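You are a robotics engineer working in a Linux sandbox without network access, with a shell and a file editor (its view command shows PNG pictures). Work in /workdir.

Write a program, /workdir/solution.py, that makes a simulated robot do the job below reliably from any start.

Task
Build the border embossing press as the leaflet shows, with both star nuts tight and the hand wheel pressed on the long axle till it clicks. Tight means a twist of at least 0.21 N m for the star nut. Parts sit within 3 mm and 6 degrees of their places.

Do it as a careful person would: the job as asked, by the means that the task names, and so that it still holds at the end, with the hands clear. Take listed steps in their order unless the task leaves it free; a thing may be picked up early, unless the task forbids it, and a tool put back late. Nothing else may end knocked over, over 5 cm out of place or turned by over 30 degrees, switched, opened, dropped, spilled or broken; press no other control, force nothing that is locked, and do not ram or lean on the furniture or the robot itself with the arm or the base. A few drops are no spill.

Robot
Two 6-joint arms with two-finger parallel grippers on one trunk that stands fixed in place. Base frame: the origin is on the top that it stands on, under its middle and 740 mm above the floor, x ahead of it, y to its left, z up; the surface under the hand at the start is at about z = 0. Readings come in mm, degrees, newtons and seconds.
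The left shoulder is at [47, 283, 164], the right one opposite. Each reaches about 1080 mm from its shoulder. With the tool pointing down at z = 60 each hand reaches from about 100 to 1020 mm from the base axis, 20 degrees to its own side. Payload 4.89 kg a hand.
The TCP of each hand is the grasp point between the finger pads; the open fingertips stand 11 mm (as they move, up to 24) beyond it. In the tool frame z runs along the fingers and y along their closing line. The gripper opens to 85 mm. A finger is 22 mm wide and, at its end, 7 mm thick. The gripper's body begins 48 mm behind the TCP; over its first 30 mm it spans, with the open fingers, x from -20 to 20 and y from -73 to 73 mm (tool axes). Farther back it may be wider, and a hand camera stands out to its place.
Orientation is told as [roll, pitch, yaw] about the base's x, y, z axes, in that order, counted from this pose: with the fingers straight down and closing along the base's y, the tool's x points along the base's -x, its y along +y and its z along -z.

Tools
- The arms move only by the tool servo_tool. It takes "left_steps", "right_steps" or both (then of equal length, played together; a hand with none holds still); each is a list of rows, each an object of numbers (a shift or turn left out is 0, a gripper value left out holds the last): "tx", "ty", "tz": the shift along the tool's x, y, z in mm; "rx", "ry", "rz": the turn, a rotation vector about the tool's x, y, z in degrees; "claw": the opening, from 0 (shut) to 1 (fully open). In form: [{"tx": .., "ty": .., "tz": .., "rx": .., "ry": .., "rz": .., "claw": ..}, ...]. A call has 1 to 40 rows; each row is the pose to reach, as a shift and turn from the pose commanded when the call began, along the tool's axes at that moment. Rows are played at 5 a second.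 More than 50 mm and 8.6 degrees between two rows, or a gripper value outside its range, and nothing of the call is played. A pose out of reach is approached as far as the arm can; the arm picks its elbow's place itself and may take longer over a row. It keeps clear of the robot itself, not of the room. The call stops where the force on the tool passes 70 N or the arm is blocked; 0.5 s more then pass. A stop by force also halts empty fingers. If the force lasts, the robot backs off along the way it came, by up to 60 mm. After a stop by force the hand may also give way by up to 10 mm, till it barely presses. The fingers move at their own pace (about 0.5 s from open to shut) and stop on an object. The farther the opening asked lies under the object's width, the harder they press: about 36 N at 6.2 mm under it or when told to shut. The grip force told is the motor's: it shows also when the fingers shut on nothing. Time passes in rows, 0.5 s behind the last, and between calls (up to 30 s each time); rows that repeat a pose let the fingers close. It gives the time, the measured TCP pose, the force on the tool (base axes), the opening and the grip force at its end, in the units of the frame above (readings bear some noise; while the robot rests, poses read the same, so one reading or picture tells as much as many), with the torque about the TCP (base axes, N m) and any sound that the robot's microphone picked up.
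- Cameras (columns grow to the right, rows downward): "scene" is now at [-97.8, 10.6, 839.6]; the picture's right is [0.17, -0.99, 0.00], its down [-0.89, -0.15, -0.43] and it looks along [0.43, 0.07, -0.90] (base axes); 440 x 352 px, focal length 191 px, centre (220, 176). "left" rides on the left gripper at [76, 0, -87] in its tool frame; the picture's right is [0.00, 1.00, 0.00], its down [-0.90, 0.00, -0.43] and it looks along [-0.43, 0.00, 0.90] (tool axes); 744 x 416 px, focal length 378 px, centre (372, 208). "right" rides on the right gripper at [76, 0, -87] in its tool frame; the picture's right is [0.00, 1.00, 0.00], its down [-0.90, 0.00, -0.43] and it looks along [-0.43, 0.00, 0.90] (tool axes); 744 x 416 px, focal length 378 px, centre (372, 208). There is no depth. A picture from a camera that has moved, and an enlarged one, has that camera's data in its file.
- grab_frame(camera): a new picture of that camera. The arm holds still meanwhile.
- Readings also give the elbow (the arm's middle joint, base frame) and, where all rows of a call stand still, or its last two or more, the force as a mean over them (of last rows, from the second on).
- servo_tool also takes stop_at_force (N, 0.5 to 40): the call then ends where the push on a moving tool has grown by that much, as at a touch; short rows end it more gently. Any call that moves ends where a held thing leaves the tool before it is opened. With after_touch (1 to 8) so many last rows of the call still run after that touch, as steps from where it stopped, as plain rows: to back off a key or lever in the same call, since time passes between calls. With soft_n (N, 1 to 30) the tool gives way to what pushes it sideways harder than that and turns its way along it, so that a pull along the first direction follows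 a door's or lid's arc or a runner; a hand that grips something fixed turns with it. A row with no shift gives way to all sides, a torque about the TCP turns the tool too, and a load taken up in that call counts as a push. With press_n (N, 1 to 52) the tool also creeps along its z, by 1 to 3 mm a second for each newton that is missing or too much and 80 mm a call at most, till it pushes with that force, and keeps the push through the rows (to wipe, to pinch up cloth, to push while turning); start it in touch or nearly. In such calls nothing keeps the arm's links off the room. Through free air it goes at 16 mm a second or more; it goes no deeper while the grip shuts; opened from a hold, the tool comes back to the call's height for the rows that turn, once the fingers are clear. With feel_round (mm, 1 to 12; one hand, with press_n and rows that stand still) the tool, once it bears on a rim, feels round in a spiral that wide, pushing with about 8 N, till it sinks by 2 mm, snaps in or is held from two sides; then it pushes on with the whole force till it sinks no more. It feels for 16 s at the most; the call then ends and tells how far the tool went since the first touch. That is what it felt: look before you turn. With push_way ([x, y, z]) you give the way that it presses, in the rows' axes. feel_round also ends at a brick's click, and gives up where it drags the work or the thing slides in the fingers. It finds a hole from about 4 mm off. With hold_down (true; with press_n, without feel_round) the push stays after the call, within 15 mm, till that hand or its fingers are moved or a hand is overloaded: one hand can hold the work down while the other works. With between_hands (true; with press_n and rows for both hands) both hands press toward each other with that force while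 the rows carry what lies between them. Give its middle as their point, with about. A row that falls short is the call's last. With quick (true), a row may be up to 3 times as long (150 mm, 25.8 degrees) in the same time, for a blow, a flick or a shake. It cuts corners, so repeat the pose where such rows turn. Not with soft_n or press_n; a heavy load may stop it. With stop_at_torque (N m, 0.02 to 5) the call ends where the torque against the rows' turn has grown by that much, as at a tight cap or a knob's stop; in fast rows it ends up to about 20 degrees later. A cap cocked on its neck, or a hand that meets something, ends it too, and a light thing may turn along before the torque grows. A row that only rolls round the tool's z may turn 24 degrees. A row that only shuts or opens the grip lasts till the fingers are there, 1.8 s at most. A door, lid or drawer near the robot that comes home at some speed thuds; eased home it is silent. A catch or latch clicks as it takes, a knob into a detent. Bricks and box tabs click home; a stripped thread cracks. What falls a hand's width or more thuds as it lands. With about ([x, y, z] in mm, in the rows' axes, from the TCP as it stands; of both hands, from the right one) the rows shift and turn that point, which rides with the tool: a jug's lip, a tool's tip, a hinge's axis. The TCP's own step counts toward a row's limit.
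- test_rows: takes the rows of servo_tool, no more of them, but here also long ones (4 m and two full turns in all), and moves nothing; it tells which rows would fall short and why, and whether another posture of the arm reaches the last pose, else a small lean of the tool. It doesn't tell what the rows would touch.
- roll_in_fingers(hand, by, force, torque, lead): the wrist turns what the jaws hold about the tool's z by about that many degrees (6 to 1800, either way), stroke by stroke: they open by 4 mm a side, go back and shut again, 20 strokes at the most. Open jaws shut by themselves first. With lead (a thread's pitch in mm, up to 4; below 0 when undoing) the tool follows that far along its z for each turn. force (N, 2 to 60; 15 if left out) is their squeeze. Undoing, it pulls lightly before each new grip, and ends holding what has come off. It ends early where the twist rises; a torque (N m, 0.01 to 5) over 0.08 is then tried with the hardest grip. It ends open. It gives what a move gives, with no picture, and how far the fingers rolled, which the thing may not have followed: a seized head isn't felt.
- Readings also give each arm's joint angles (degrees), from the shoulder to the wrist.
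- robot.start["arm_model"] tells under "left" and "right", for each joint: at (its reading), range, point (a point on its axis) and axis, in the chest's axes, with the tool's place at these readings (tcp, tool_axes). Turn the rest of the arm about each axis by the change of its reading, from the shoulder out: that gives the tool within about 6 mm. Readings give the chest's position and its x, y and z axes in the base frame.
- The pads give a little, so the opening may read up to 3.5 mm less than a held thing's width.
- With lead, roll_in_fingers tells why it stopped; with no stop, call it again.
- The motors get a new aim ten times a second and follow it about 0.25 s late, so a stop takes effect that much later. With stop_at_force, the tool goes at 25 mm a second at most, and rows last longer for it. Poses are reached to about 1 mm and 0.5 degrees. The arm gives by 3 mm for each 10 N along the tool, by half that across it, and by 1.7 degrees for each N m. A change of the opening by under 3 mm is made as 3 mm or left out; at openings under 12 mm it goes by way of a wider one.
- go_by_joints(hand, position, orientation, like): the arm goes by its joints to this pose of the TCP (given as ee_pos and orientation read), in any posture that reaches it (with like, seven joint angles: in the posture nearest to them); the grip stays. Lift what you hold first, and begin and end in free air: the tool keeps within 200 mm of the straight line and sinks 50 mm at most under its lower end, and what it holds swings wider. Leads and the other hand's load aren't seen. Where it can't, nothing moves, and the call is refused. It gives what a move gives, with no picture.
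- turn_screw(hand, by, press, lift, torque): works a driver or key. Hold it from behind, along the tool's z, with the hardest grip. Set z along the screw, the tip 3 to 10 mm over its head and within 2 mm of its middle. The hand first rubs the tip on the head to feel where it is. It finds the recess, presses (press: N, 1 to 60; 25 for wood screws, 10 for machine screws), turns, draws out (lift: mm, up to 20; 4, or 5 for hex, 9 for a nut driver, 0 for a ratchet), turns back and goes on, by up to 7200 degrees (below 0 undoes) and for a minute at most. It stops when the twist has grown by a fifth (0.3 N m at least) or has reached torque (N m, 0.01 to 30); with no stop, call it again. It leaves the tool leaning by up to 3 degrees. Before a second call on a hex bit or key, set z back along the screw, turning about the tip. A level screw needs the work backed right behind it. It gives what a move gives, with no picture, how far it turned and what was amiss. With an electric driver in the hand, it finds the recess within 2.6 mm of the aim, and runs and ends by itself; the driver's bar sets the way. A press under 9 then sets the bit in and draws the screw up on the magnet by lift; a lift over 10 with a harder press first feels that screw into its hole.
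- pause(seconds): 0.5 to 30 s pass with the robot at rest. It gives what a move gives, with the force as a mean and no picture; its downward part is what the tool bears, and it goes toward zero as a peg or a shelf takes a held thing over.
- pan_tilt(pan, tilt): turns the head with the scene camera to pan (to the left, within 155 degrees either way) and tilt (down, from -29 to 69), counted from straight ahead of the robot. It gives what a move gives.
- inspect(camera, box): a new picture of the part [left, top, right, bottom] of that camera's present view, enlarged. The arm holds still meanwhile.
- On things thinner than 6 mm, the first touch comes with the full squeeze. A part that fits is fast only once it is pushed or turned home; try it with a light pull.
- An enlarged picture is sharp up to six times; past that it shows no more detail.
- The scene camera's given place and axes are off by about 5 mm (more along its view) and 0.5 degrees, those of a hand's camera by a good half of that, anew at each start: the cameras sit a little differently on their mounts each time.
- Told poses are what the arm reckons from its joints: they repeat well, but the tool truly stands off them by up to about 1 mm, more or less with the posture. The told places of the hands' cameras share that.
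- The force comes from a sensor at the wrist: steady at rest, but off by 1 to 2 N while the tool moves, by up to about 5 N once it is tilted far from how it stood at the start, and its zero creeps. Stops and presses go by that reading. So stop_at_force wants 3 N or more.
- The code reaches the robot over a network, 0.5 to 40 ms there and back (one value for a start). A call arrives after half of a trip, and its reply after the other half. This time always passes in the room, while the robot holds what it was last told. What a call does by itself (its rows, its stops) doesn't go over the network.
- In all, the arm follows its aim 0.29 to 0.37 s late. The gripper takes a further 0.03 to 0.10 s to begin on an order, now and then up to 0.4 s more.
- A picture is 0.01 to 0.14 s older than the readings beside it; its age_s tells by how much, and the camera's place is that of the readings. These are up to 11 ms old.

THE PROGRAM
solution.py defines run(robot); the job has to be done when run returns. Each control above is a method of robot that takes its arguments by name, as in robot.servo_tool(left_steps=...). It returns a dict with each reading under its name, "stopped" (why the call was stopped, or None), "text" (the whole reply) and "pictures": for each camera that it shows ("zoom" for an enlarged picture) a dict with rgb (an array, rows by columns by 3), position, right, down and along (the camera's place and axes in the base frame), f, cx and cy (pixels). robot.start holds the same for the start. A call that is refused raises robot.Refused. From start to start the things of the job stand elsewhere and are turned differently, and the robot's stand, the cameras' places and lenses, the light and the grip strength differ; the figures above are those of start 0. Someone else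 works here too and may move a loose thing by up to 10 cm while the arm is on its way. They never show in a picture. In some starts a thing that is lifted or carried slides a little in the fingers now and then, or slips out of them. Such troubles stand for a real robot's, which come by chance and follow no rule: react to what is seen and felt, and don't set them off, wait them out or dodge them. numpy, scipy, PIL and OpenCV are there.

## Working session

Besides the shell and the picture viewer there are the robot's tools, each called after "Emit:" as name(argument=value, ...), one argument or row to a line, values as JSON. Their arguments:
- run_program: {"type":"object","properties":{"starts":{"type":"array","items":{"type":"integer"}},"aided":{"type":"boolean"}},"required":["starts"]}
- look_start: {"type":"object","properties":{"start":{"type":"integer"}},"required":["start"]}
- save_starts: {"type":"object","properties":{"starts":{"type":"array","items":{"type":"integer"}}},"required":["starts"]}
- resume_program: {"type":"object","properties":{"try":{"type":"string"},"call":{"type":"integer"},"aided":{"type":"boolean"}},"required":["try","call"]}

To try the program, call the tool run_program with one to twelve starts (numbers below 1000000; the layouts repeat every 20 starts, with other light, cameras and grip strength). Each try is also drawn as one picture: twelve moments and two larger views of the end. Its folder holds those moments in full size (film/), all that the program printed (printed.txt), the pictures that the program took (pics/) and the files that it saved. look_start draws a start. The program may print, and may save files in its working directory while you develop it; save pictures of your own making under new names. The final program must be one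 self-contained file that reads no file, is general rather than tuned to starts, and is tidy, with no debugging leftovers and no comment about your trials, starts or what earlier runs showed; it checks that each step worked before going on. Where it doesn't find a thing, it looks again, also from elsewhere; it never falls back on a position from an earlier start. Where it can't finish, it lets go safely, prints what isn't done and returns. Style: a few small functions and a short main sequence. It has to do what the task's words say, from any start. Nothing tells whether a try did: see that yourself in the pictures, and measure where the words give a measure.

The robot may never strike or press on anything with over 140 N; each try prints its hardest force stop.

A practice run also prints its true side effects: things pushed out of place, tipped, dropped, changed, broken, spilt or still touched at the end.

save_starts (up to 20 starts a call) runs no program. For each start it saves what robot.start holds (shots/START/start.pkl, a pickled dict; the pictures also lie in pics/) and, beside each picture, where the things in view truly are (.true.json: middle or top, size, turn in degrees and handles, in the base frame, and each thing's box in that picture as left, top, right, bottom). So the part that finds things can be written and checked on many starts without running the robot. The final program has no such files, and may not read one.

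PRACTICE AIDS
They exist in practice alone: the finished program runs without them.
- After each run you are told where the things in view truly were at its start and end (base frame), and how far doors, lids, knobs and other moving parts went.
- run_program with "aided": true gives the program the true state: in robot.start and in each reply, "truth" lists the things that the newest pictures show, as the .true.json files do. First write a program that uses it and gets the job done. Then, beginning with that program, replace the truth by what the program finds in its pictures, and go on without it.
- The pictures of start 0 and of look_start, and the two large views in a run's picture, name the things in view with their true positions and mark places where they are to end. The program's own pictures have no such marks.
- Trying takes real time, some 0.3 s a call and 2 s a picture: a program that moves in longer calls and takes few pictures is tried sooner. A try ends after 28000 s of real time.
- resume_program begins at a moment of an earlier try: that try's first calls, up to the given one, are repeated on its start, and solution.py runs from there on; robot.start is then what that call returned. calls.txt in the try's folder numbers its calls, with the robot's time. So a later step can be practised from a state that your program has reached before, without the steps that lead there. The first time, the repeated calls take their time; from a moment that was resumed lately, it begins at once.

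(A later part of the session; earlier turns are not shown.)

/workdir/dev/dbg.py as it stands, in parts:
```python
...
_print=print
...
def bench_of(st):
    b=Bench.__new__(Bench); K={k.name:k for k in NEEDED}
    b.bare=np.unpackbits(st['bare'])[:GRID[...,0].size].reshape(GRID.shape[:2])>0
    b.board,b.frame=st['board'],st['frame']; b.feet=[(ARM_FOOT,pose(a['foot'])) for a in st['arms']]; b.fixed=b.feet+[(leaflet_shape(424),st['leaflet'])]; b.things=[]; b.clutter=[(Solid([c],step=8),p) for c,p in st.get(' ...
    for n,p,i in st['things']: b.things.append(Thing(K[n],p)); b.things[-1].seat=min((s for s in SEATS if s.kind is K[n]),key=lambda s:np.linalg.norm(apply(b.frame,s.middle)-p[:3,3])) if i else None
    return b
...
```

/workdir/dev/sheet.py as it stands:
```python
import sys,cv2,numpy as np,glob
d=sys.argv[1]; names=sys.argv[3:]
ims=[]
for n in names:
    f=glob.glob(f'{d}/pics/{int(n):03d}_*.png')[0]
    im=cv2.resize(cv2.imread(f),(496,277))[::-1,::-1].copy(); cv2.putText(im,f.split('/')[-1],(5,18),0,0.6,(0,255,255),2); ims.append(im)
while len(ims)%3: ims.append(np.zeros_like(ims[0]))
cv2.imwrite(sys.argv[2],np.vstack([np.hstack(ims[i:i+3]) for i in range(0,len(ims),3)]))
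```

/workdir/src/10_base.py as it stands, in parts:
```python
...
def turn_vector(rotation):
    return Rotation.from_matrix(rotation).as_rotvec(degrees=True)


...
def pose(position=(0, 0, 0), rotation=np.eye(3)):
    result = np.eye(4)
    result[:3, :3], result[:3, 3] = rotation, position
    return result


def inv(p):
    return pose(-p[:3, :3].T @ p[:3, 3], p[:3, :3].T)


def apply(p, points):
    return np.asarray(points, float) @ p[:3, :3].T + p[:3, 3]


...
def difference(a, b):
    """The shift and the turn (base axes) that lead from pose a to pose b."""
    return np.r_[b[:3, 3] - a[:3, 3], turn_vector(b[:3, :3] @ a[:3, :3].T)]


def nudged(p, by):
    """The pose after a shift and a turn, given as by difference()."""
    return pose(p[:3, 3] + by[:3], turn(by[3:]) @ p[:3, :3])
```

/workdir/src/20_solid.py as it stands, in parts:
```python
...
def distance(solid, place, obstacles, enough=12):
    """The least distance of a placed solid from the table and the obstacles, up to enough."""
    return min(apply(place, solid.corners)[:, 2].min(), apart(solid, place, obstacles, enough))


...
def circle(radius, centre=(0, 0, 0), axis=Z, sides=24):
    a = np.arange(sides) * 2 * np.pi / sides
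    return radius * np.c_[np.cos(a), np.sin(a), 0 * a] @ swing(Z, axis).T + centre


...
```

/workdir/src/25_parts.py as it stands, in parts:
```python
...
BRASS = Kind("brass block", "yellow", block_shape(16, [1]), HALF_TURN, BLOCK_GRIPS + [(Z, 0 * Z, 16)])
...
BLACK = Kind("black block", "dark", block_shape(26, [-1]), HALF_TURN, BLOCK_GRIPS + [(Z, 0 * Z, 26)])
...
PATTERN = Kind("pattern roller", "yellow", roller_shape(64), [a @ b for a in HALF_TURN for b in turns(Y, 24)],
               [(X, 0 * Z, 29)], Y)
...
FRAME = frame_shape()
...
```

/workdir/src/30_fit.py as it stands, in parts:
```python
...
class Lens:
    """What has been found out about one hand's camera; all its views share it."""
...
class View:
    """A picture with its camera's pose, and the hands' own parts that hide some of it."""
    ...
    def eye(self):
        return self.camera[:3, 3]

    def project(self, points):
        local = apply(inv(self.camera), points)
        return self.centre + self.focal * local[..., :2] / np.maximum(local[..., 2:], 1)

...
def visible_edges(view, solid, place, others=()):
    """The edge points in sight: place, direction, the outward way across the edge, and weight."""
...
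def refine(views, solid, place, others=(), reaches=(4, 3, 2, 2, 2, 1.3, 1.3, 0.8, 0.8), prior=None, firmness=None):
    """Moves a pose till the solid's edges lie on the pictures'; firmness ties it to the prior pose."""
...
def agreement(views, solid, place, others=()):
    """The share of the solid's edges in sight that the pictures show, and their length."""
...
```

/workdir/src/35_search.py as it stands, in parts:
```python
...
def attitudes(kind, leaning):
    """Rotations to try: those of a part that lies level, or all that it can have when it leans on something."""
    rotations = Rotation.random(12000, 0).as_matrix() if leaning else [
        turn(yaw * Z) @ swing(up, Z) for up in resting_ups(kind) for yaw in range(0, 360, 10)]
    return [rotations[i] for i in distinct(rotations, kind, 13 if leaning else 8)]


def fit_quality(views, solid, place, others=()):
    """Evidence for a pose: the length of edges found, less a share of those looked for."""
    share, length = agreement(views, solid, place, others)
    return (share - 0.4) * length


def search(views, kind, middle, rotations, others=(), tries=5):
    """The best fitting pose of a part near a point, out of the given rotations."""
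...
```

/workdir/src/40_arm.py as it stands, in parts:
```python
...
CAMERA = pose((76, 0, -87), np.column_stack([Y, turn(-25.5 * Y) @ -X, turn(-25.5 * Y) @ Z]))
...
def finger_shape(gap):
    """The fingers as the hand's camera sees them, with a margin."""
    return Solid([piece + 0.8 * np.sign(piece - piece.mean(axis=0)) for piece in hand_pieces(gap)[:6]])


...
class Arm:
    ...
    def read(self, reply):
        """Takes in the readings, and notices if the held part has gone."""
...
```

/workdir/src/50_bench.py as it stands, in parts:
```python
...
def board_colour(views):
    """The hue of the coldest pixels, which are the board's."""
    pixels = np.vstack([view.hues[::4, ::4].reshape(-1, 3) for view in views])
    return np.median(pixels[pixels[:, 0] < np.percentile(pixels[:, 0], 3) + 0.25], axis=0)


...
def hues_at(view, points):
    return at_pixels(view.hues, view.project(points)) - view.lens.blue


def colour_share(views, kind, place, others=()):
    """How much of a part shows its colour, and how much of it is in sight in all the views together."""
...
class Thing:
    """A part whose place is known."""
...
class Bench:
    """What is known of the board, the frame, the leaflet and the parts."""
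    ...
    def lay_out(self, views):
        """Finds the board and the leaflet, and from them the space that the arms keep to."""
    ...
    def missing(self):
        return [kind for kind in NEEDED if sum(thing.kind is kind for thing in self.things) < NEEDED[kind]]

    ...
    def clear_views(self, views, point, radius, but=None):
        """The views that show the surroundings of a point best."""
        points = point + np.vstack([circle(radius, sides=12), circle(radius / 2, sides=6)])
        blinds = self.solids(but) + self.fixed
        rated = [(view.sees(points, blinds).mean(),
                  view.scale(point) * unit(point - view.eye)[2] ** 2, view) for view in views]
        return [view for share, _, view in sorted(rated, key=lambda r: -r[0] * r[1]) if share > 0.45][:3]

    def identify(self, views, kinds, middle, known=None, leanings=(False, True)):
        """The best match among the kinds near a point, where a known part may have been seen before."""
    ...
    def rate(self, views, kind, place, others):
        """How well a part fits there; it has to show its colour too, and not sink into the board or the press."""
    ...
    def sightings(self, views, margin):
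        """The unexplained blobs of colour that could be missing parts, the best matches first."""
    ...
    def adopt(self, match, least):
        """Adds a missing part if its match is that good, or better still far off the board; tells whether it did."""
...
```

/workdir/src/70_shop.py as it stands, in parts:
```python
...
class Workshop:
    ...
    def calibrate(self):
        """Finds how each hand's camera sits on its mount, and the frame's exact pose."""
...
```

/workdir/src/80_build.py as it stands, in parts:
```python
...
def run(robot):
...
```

View /tmp/a.png

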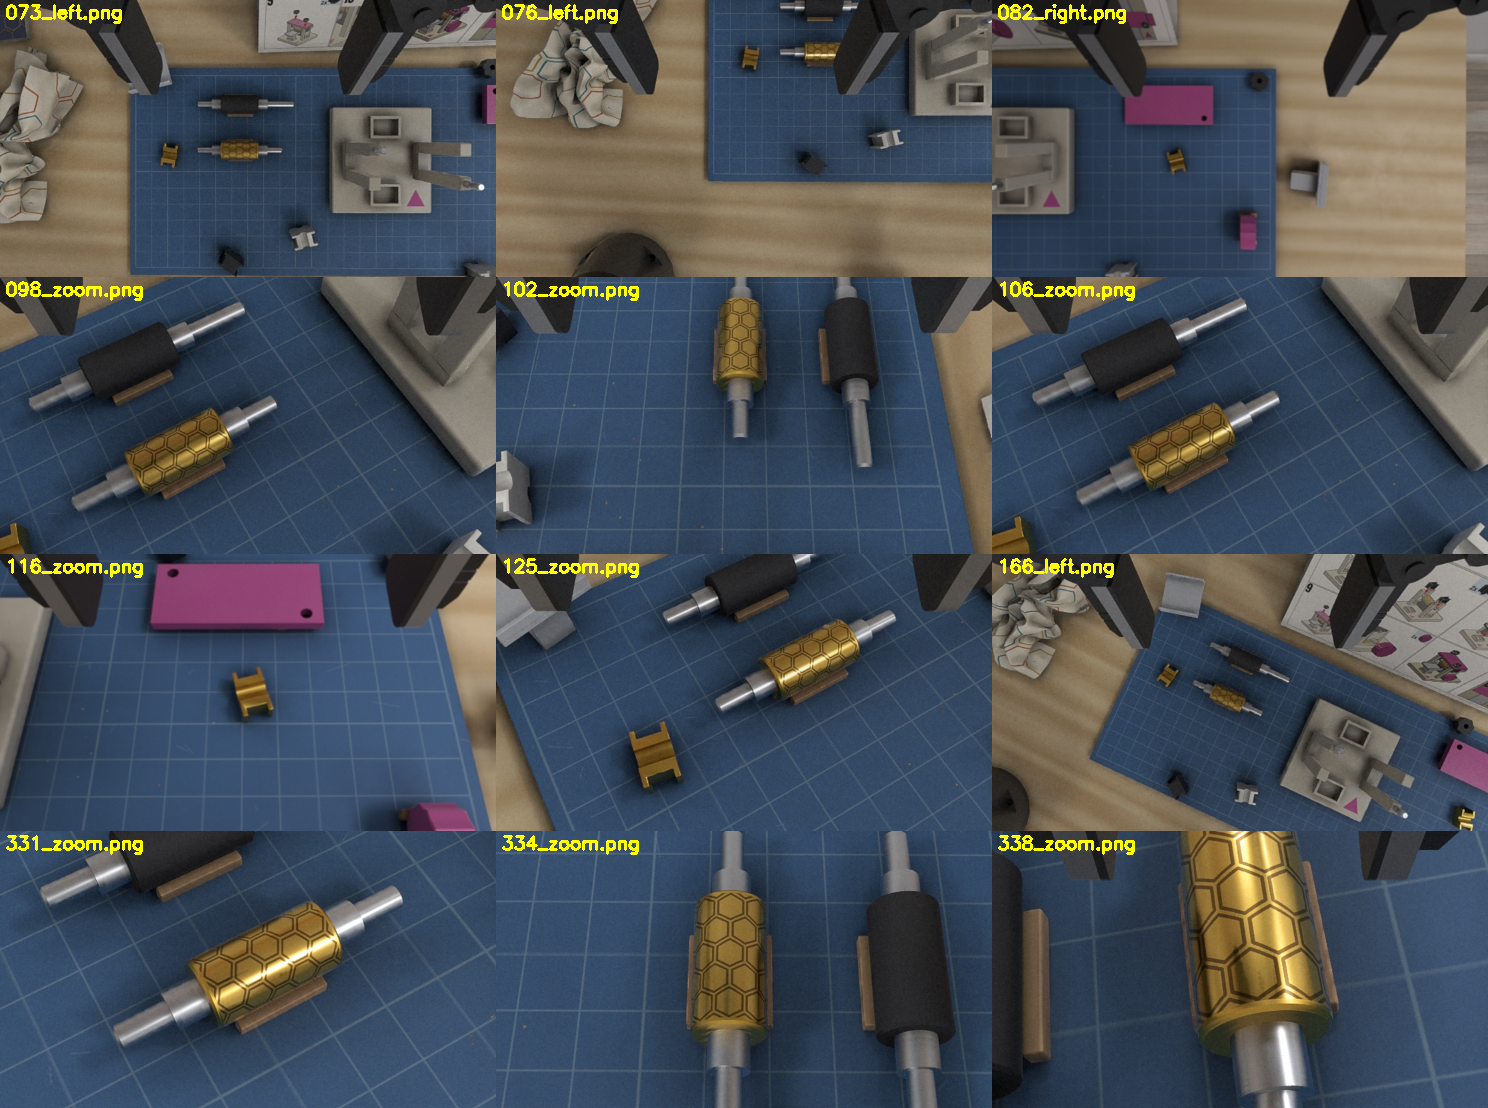

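View /tmp/b.png

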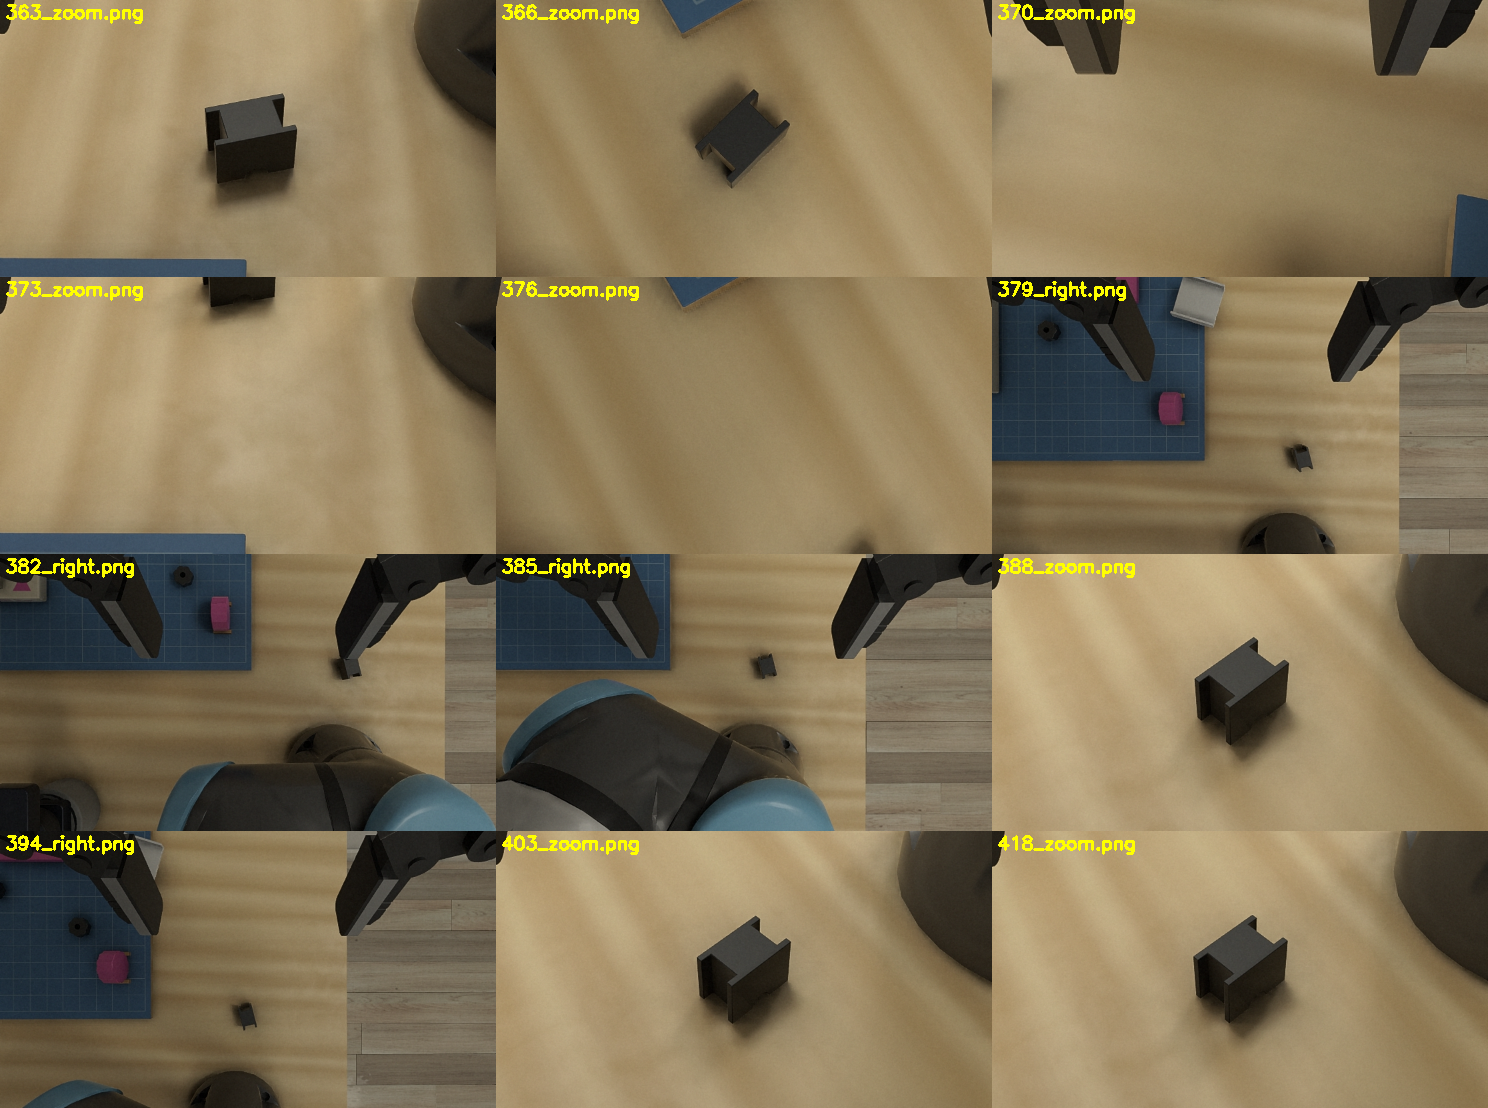

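```bash
cd /workdir && cat runs/046_start153/pics/098_zoom.json; echo; cat > dev/replay.py <<'E'
import sys,glob,json,types,pickle
import numpy as np,cv2
src=''.join(open(f).read() for f in sorted(glob.glob('/workdir/src/*.py')))+open('/workdir/dev/dbg.py').read()
exec(compile(src,'sol','exec'),globals())
def note(*a):
    def f(x):
        if isinstance(x,np.ndarray): return np.round(x,1).tolist()
        if isinstance(x,(float,np.floating)): return round(float(x),2)
        if isinstance(x,(tuple,list)): return [f(y) for y in x]
        return x
    _print(*[f(x) for x in a],flush=True)
print=_print
def dump(v): pass
class FakeArm:
    def __init__(s,sign): s.foot=np.array([47.,283*sign,164]); s.sign=sign; s.lens=Lens()
def load(d,n,lens,gap=85):
    f=glob.glob(f'{d}/pics/{n:03d}_*.png')[0]; j=json.load(open(f[:-3]+'json')); j['rgb']=cv2.imread(f)[:,:,::-1].copy()
    v=View(j,lens,[]); v.hand=[(finger_shape(gap),v.told@inv(CAMERA))]; v.n=n; return v
def setup(d):
    """Bench and lenses from the survey pictures of a run."""
    st=pickle.load(open('/workdir/shots/0/start.pkl','rb'))
    arms=[FakeArm(1),FakeArm(-1)]
    for a,s in zip(arms,('left','right')): a.foot=np.add(st['arm_model'][s]['point'][0],st['chest position'])
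    files=[f.split('/')[-1][:-4].split('_') for f in sorted(glob.glob(d+'/pics/*.png'))][3:]
    files=[(int(n),k) for n,k in files]
    i=next(i for i,(n,k) in enumerate(files) if k=='zoom')
    wide=[load(d,n,arms[k=='right'].lens) for n,k in files[:i]]
    for a in arms: a.lens.blue=board_colour([v for v in wide if v.lens is a.lens])
    b=Bench(wide,arms); fr=[]
    for a,part in zip(arms,(files[i:i+6],files[i+6:i+12])):
        a.lens.mount,f=calibrate([load(d,n,a.lens) for n,k in part],b.frame); fr.append(f)
    b.frame=nudged(fr[0],difference(*fr)/2); b.lay_out(wide)
    for n,k in files[i+12:]:
        if k=='zoom': break
        wide.append(load(d,n,arms[k=='right'].lens))
    return b,arms,wide
def show(m): return (round(float(m.quality),2),m.kind and m.kind.name,None if m.pose is None else (m.pose[:3,3].round(1).tolist(),turn_vector(m.pose[:3,:3]).round().tolist()))
def draw(views,things,name):
    ims=[]
    for view in views:
        im=cv2.resize(view.rgb[:,:,::-1].copy(),(744,416)); k=744/view.size[0]
        for s,p in things:
            for u,v in view.project(visible_edges(view,s,p)[0]): cv2.circle(im,(int(((u+.5)*k-.5)*16),int(((v+.5)*k-.5)*16)),10,(0,255,0),-1,cv2.LINE_AA,4)
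        ims.append(im[::-1,::-1])
    cv2.imwrite(name,np.hstack(ims))
E
cat > /tmp/t1.py <<'E'
exec(open('/workdir/dev/replay.py').read())
d='/workdir/runs/046_start153'
b,arms,wide=setup(d)
print(b.frame[:3,3],[difference(np.eye(4),a.lens.mount).round(2) for a in arms],[a.lens.blue for a in arms])
s=b.sightings(wide,120)
for x in s: print(x.middle.round(),[k.name for k in x.kinds],show(x.match))
while sum(b.adopt(x.match,0.66) for x in s) and b.missing():
    s=b.sightings(wide,120)
print('missing',[k.name for k in b.missing()])
for x in s: print(x.middle.round(),[k.name for k in x.kinds],show(x.match))
E
OMP_NUM_THREADS=1 python /tmp/t1.py
```

```text
{"position": [315.0, 129.5, 283.7], "right": [0.5004, 0.8658, 0.0003], "down": [0.7863, -0.4546, 0.4185], "along": [0.3625, -0.2092, -0.9082], "f": 720.3, "cx": 375.8, "cy": 202.3, "age_s": 0.029}
[ 404.1308597  -100.20181767    9.38530949] [array([ 0.86, -1.38,  0.74,  0.03,  0.14,  0.02]), array([-2.07,  0.44,  2.22,  0.04, -0.28, -0.04])] [array([-0.5389681,  0.0071559,  4.2858524], dtype=float32), array([-5.6114626e-01,  1.9321442e-03,  4.2664070e+00], dtype=float32)]
[411. 223.  18.] ['brass block', 'pattern roller'] (0.83, 'brass block', ([411.3, 223.2, 17.5], [-1.0, -7.0, 170.0]))
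[536. 246.  35.] ['white block', 'feed tray'] (0.8, 'feed tray', ([536.2, 246.1, 34.7], [-0.0, 0.0, 104.0]))
[ 489. -325.   23.] ['top plate', 'hand wheel'] (0.76, 'top plate', ([488.8, -325.3, 23.2], [2.0, -2.0, 0.0]))
[287.  19.  25.] ['white block', 'feed tray'] (0.76, 'white block', ([286.6, 18.7, 25.0], [-1.0, 0.0, 104.0]))
[490. 114.  23.] ['rubber roller', 'black block', 'star nut'] (0.75, 'rubber roller', ([489.7, 114.5, 23.2], [1.0, -8.0, 0.0]))
[ 231. -255.   24.] ['white block', 'feed tray'] (0.73, 'white block', ([231.0, -254.7, 24.3], [-0.0, -0.0, 96.0]))
[ 299. -444.   32.] ['top plate', 'hand wheel'] (0.71, 'hand wheel', ([299.3, -444.4, 32.2], [1.0, 3.0, -0.0]))
[249. 128.  23.] ['rubber roller', 'black block', 'star nut'] (0.66, 'black block', ([248.9, 128.0, 22.6], [1.0, 1.0, 54.0]))
[ 545. -266.   16.] ['rubber roller', 'black block', 'star nut'] (0.66, 'star nut', ([544.9, -266.4, 15.6], [4.0, -1.0, 28.0]))
[ 526. -462.   16.] ['rubber roller', 'white block', 'black block', 'feed tray', 'star nut'] (0.66, 'star nut', ([526.1, -461.9, 16.4], [-1.0, 1.0, 30.0]))
[423. 124.  26.] ['brass block', 'pattern roller'] (0.66, 'brass block', ([422.5, 123.7, 26.4], [68.0, -79.0, -60.0]))
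[ 403. -336.   18.] ['brass block', 'pattern roller'] (0.64, 'brass block', ([403.5, -336.2, 18.1], [-2.0, -1.0, 16.0]))
[ 374. -537.   24.] ['white block', 'feed tray'] (0.61, 'feed tray', ([374.0, -536.8, 23.5], [73.0, -3.0, -5.0]))
[ 163. -538.   12.] ['rubber roller', 'white block', 'black block', 'feed tray', 'star nut'] (0.59, 'black block', ([163.0, -538.1, 11.8], [-2.0, -1.0, 41.0]))
[422. 146.  14.] ['white block', 'feed tray'] (0.47, 'white block', ([422.0, 146.2, 13.5], [-1.0, 4.0, 89.0]))
[422. 162.  21.] ['white block', 'feed tray'] (0.46, 'white block', ([421.9, 162.1, 20.8], [63.0, -67.0, 71.0]))
[512. 388.  23.] ['white block', 'feed tray'] (0.45, 'white block', ([512.3, 388.0, 23.2], [2.0, -87.0, 10.0]))
[423.  71.  25.] ['white block', 'feed tray'] (0.44, 'white block', ([423.1, 70.7, 25.0], [70.0, -65.0, 68.0]))
[422.  68.  20.] ['white block', 'feed tray'] (0.0, None, None)
[492.  47.  20.] ['white block', 'feed tray'] (0.0, None, None)
found brass block 0.83 [411.3, 223.2, 17.5] [-1.0, -7.0, 170.0]
found feed tray 0.8 [536.2, 246.1, 34.7] [-0.0, 0.0, 104.0]
found top plate 0.76 [488.8, -325.3, 23.2] [2.0, -2.0, 0.0]
found white block 0.76 [286.6, 18.7, 25.0] [-1.0, 0.0, 104.0]
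found rubber roller 0.75 [489.7, 114.5, 23.2] [1.0, -8.0, 0.0]
found white block 0.73 [231.0, -254.7, 24.3] [-0.0, -0.0, 96.0]
found hand wheel 0.71 [299.3, -444.4, 32.2] [1.0, 3.0, -0.0]
found black block 0.66 [248.9, 128.0, 22.6] [1.0, 1.0, 54.0]
found star nut 0.66 [544.9, -266.4, 15.6] [4.0, -1.0, 28.0]
missing ['brass block', 'pattern roller', 'black block', 'feed tray', 'star nut']
[ 526. -462.   16.] ['black block', 'feed tray', 'star nut'] (0.66, 'star nut', ([526.1, -461.9, 16.4], [-1.0, 1.0, 30.0]))
[423. 124.  26.] ['brass block', 'pattern roller'] (0.66, 'brass block', ([422.5, 123.7, 26.4], [68.0, -79.0, -60.0]))
[ 403. -336.   18.] ['brass block', 'pattern roller'] (0.64, 'brass block', ([403.5, -336.2, 18.1], [-2.0, -1.0, 16.0]))
[ 374. -537.   24.] ['feed tray'] (0.61, 'feed tray', ([374.0, -536.8, 23.5], [73.0, -3.0, -5.0]))
[ 163. -538.   12.] ['black block', 'feed tray', 'star nut'] (0.59, 'black block', ([163.0, -538.1, 11.8], [-2.0, -1.0, 41.0]))
[511. 399.  20.] ['feed tray'] (0.0, None, None)
[422.  75.  20.] ['feed tray'] (0.0, None, None)
[422. 159.  20.] ['feed tray'] (0.0, None, None)
[422. 167.  20.] ['feed tray'] (0.0, None, None)
[422.  68.  20.] ['feed tray'] (0.0, None, None)
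```

```bash
cd /workdir && cat > /tmp/t2.py <<'E'
exec(open('/workdir/dev/replay.py').read())
d='/workdir/runs/046_start153'
b,arms,wide=setup(d)
mid=np.array([423,124,26.])
for name,views in (('wide',b.clear_views(wide,mid,22)),('close',[load(d,n,arms[0].lens) for n in (98,102)]),('close2',[load(d,n,arms[0].lens) for n in (331,334)])):
  for k in (BRASS,PATTERN):
    for lean in (False,True):
        p=search(views,k,mid,attitudes(k,lean),[]); print(name,len(views),k.name,lean,show(b.rate(views,k,p,[])),p[:3,3].round(1),np.round(agreement(views,k.solid,p),2),round(fit_quality(views,k.solid,p)))
d='/workdir/runs/046_start154'
b,arms,wide=setup(d)
L=arms[1].lens
print([difference(np.eye(4),a.lens.mount).round(2) for a in arms])
views=[load(d,n,L) for n in (379,382,385)]
s=b.sightings(views,300)
for x in s: print(x.middle.round(),[k.name for k in x.kinds],show(x.match))
m=[x for x in s if np.linalg.norm(x.middle[:2]-(224,-440))<20][0].match
t=Thing(BLACK,m.pose)
v=[load(d,388,L)]; print(v[0].eye)
p=refine(v,BLACK.solid,m.pose); print(p[:3,3],turn_vector(p[:3,:3]),agreement(v,BLACK.solid,p),colour_share(v,BLACK,p),distance(BLACK.solid,p,[]))
print(show(b.identify(v,[BLACK],m.pose[:3,3],t)))
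print(hues_at(v[0],apply(p,BLACK.solid.inside)).mean(axis=0),L.blue)
draw(v,[(BLACK.solid,p)],'/tmp/c.png')
E
OMP_NUM_THREADS=1 python /tmp/t2.py
```

```text
wide 3 brass block False (0.59, 'brass block', ([421.7, 123.2, 29.3], [73.0, -73.0, -66.0])) [421.7 123.2  29.3] [  0.59 483.85] 94
wide 3 brass block True (0.64, 'brass block', ([422.8, 123.5, 31.2], [-40.0, -103.0, 29.0])) [422.8 123.5  31.2] [  0.64 572.66] 136
wide 3 pattern roller False (0.65, 'pattern roller', ([419.7, 114.3, 22.7], [-1.0, 3.0, -0.0])) [419.7 114.3  22.7] [6.5000e-01 8.9171e+02] 220
wide 3 pattern roller True (0.68, 'pattern roller', ([419.7, 114.3, 22.9], [-1.0, -177.0, 2.0])) [419.7 114.3  22.9] [6.8000e-01 8.9181e+02] 249
close 2 brass block False (0.0, None, None) [423.3 130.6   4.6] [  0.57 356.01] 60
close 2 brass block True (0.59, 'brass block', ([426.0, 125.0, 24.8], [20.0, 62.0, 35.0])) [426.  125.   24.8] [  0.59 380.68] 71
close 2 pattern roller False (0.72, 'pattern roller', ([420.0, 114.9, 22.9], [1.0, 20.0, 0.0])) [420.  114.9  22.9] [  0.72 653.35] 207
close 2 pattern roller True (0.71, 'pattern roller', ([419.9, 114.9, 23.0], [0.0, 155.0, 1.0])) [419.9 114.9  23. ] [  0.71 653.3 ] 202
close2 2 brass block False (0.62, 'brass block', ([424.6, 120.7, 13.9], [67.0, 68.0, 59.0])) [424.6 120.7  13.9] [  0.62 353.37] 78
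close2 2 brass block True (0.66, 'brass block', ([423.8, 119.8, 14.0], [61.0, 65.0, 56.0])) [423.8 119.8  14. ] [  0.66 375.08] 96
close2 2 pattern roller False (0.69, 'pattern roller', ([419.7, 115.2, 23.0], [0.0, 6.0, -0.0])) [419.7 115.2  23. ] [  0.69 630.78] 186
close2 2 pattern roller True (0.7, 'pattern roller', ([419.6, 115.1, 23.0], [-0.0, -177.0, -0.0])) [419.6 115.1  23. ] [  0.7  629.23] 187
[array([-0.35,  0.13, -0.93, -0.01, -0.3 , -0.06]), array([ 0.38,  3.18, -2.45, -0.01, -0.1 , -0.25])]
[ 362. -186.   14.] ['rubber roller', 'black block', 'star nut'] (0.84, 'star nut', ([362.2, -185.6, 14.4], [3.0, -1.0, 22.0]))
[ 225. -440.   13.] ['rubber roller', 'white block', 'black block', 'feed tray', 'star nut'] (0.77, 'black block', ([224.9, -440.0, 13.1], [-0.0, -1.0, 15.0]))
[ 301. -244.   33.] ['top plate', 'hand wheel'] (0.76, 'hand wheel', ([300.6, -244.1, 32.8], [-2.0, 3.0, -0.0]))
[ 465. -280.   20.] ['feed tray'] (0.0, None, None)
[ 318.11089742 -278.42740475  237.72407348]
[ 223.78619912 -440.44772143   10.86875109] [ 0.15781294 -0.13152081 14.43327694] (np.float64(0.9216330607020338), np.float64(213.9472576652042)) (np.float64(0.16751700663520405), np.float64(1.0)) -2.2012398483868054
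(0.0, None, None)
[ 0.7199432   0.00122351 -0.11308248] [-0.48578477  0.04697847  4.0569177 ]
```

```bash
cd /workdir && mkdir -p /tmp/ds && cat > dev/ds_survey.py <<'E'
exec(open('/workdir/dev/replay.py').read())
import os
def note(*a): pass
for d in sys.argv[1:]:
    out='/tmp/ds/'+d.split('/')[-1]+'.pkl'
    if os.path.exists(out): continue
    try: b,arms,wide=setup(d)
    except Exception as e: print(d,'failed',repr(e)); continue
    s=b.sightings(wide,120)
    while sum(b.adopt(x.match,0.6) for x in s) and b.missing(): s=b.sightings(wide,120)
    pickle.dump(dict(calls=0,arms=[dict(mount=a.lens.mount,blue=a.lens.blue,foot=a.foot) for a in arms],board=b.board,bare=np.packbits(b.bare),frame=b.frame,leaflet=b.fixed[-1][1],borders=[p for _,p in b.borders],things=[(t.kind.name,t.pose,False) for t in b.things],wide=[(v.n,int(v.lens is arms[1].lens)) for v in wide]),open(out,'wb'))
    print(d,[k.name for k in b.missing()],flush=True)
E
export OMP_NUM_THREADS=1; L=($(ls -d runs/04[456]_*)); time ( python dev/ds_survey.py ${L[@]:0:16} & python dev/ds_survey.py ${L[@]:16}; wait )
```

```text
runs/044_start127 ['black block']
runs/045_start145 ['black block']
runs/044_start130 []
runs/045_start146 []
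runs/044_start131 []
runs/045_start147 []
runs/044_start132 []
runs/045_start148 []
runs/045_start149 []
runs/044_start133 []
runs/046_start150 []
runs/044_start134 ['pattern roller']
runs/046_start151 ['black block']
runs/044_start135 []
runs/044_start136 []
runs/046_start152 ['rubber roller', 'white block', 'pattern roller', 'black block', 'feed tray']
runs/044_start137 []
runs/046_start153 ['pattern roller', 'black block']
Still running in the background as job /tmp/bash_jobs.1000/004ba0758c7e (pid 11299).
```

```bash
cd /workdir && tail -15 /tmp/bash_jobs.1000/004ba0758c7e/stdout; cat /tmp/bash_jobs.1000/004ba0758c7e/stderr; python dev/sheet.py runs/046_start152 /tmp/a.png $(ls runs/046_start152/pics | grep png | sed -n '4,7p;20,27p' | cut -c1-3 | sed 's/^0*//')
```

```text
runs/044_start137 []
runs/046_start153 ['pattern roller', 'black block']
runs/044_start138 ['black block']
runs/046_start154 []
runs/044_start139 []
runs/046_start155 ['white block', 'feed tray']
runs/046_start156 ['black block']
runs/045_start140 []
runs/046_start157 []
runs/045_start141 []
runs/046_start158 []
runs/045_start142 []
runs/046_start159 []
runs/045_start143 []
runs/045_start144 []

real	15m34.515s
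user	29m27.526s
sys	0m6.350s
```

View /tmp/a.png

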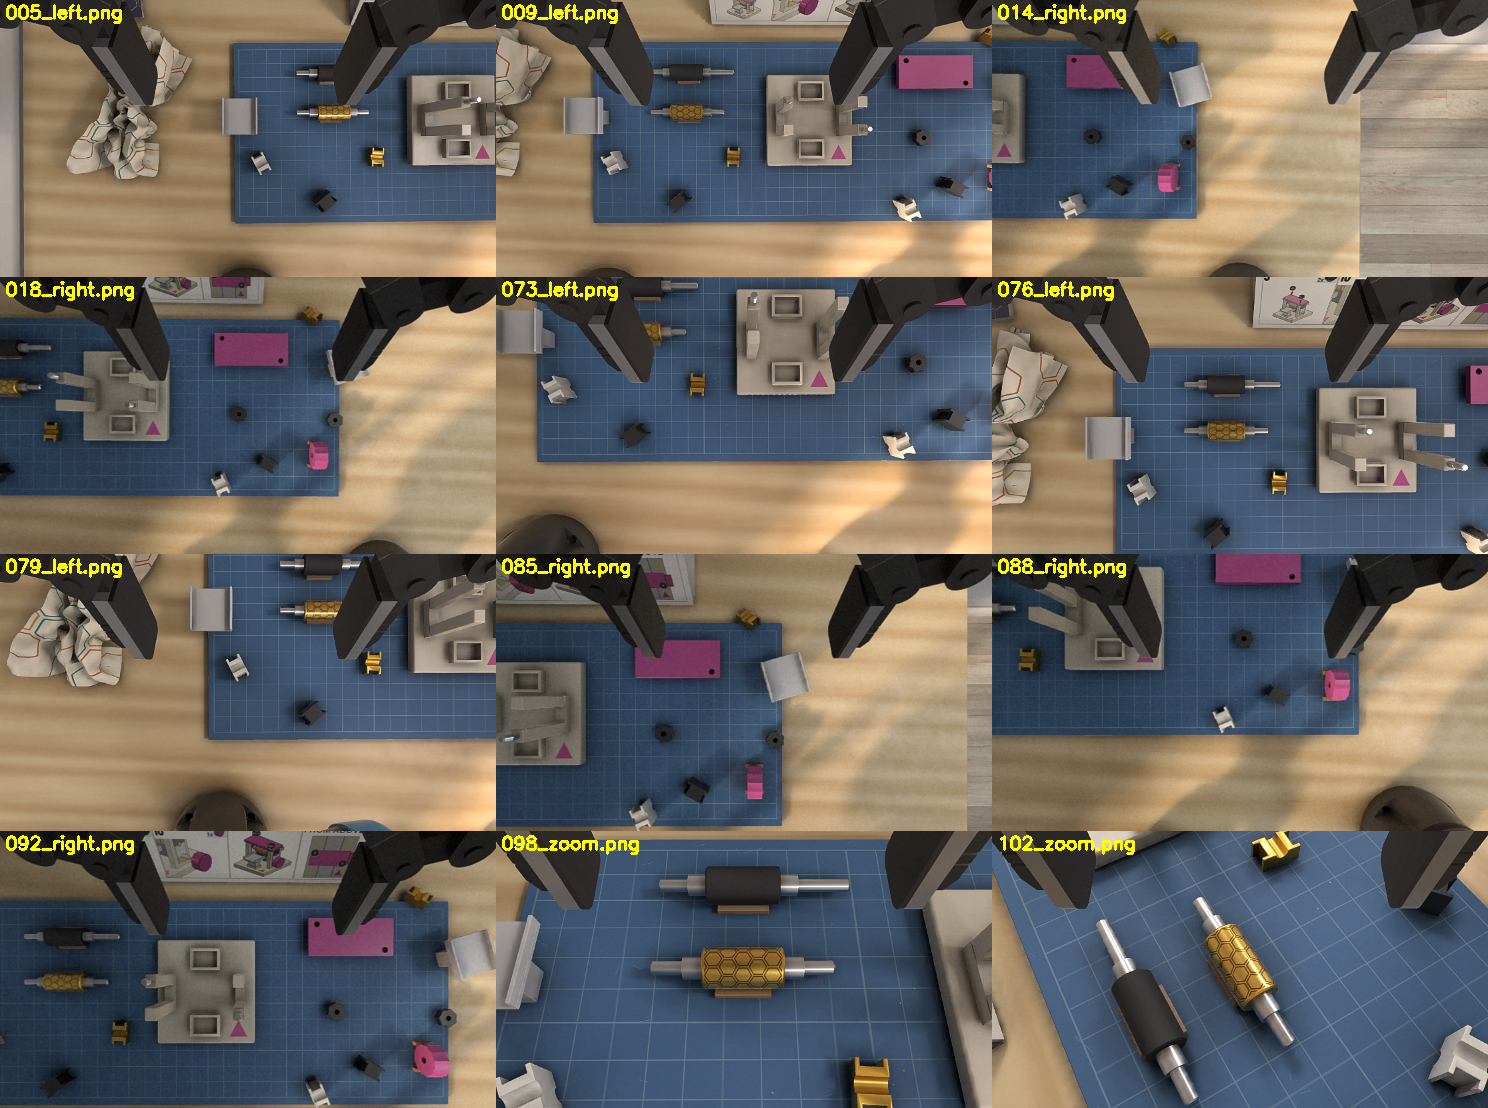

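```bash
cd /workdir && ls runs/046_start152/pics | grep png | head -60 | tr '\n' ' '; cat >> dev/replay.py <<'E'
def dataset(name):
    st=pickle.load(open(f'/tmp/ds/{name}.pkl','rb')); b=bench_of(st); lenses=[]
    for a in st['arms']:
        l=Lens(); l.mount,l.blue=a['mount'],a['blue']; lenses.append(l)
    d='/workdir/runs/'+name
    return d,b,lenses,[load(d,n,lenses[k]) for n,k in st['wide']]
E
cat > /tmp/t3.py <<'E'
exec(open('/workdir/dev/replay.py').read())
d,b,L,wide=dataset('046_start152')
print(b.frame[:3,3],[difference(np.eye(4),l.mount).round(2) for l in L],[l.blue for l in L])
for v in wide: print(v.n,np.round(agreement([v],FRAME,b.frame),2),difference(b.frame,refine([v],FRAME,b.frame)).round(1))
for t in b.things: print(t.kind.name,t.pose[:3,3].round(1))
for x in b.sightings(wide,120): print(x.middle.round(),[k.name for k in x.kinds],show(x.match))
E
OMP_NUM_THREADS=1 python /tmp/t3.py
```

```text
000_left.png 000_right.png 000_scene.png 005_left.png 009_left.png 014_right.png 018_right.png 024_zoom.png 028_zoom.png 032_zoom.png 035_zoom.png 039_zoom.png 043_zoom.png 049_zoom.png 052_zoom.png 056_zoom.png 059_zoom.png 063_zoom.png 066_zoom.png 073_left.png 076_left.png 079_left.png 085_right.png 088_right.png 092_right.png 098_zoom.png 102_zoom.png 105_zoom.png 109_zoom.png 113_zoom.png 117_zoom.png 121_zoom.png 125_zoom.png 128_zoom.png 132_zoom.png 136_zoom.png 139_zoom.png 143_zoom.png 146_zoom.png 150_zoom.png 162_zoom.png 163_zoom.png 166_zoom.png 167_zoom.png 173_zoom.png 174_zoom.png 178_zoom.png 179_zoom.png 185_zoom.png 188_zoom.png 192_zoom.png 204_zoom.png 205_zoom.png 209_zoom.png 210_zoom.png 213_zoom.png 214_zoom.png 232_zoom.png 233_zoom.png 240_zoom.png [405.24144301  50.61998013   9.18165607] [array([ 3.09,  4.5 , -3.19, -0.01, -1.05,  1.3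 ]), array([ 1.68,  1.41, -9.08, -0.11, -0.12, -0.15])] [array([-4.6155620e-01,  1.2369156e-03,  4.4897051e+00], dtype=float32), array([-0.5570872 ,  0.01631212,  4.309857  ], dtype=float32)]
5 [2.30000e-01 1.40957e+03] [-1.8 -2.8 -6.7  1.2  1.  -0.6]
9 [3.40000e-01 1.26311e+03] [  0.7  -4.  -11.    0.   -1.3  -0.3]
14 [  0.43 372.69] [-1.6  1.8 -0.3 -0.5  0.3  1. ]
18 [6.10000e-01 1.32543e+03] [-1.1  0.5 -0.3 -0.   0.3  0.7]
73 [4.30000e-01 1.36756e+03] [-1.1  1.1  4.7  1.2 -0.5 -0.1]
76 [2.9000e-01 1.6407e+03] [-0.6 -4.1 -6.6  0.5 -0.1 -0.7]
79 [2.1000e-01 6.3702e+02] [-1.7 -1.  -2.1  1.1  0.2  1.1]
85 [5.60000e-01 1.14599e+03] [-0.1  0.7  1.  -0.2 -0.1  0.5]
88 [  0.74 693.42] [ 0.5  1.  -0.2  0.2 -0.4  0.5]
92 [6.00000e-01 1.38228e+03] [-0.8 -0.5  0.3 -0.6  0.1  0.6]
top plate [ 489.6 -174.8   22.3]
star nut [ 363.  -326.5   18.1]
star nut [ 373.3 -152.8   17.5]
hand wheel [ 300.3 -294.    32.9]
white block [ 247.5 -122.    23.9]
feed tray [ 459.8 -337.6   35. ]
black block [ 284.8 -204.    22. ]
brass block [ 553.9 -284.9   16.3]
brass block [339.9 184.5  27.7]
[331. 392.  31.] ['white block', 'feed tray'] (0.59, 'white block', ([331.2, 392.3, 30.8], [-0.0, 1.0, 26.0]))
[414. 431.  34.] ['white block', 'feed tray'] (0.58, 'feed tray', ([414.5, 430.5, 33.6], [7.0, -2.0, -1.0]))
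[491. 264.  26.] ['rubber roller', 'black block'] (0.57, 'rubber roller', ([491.0, 263.8, 26.2], [-1.0, -24.0, -0.0]))
[263. 284.  26.] ['rubber roller', 'black block'] (0.55, 'black block', ([262.7, 283.6, 25.5], [1.0, -0.0, 128.0]))
[420. 265.  22.] ['pattern roller'] (0.55, 'pattern roller', ([420.2, 265.2, 21.9], [5.0, -6.0, -1.0]))
[524. 548.  20.] ['white block', 'feed tray'] (0.0, None, None)
[489. 550.  20.] ['white block', 'feed tray'] (0.0, None, None)
[469. 556.  20.] ['white block', 'feed tray'] (0.0, None, None)
[422. 231.  20.] ['white block', 'feed tray'] (0.0, None, None)
```

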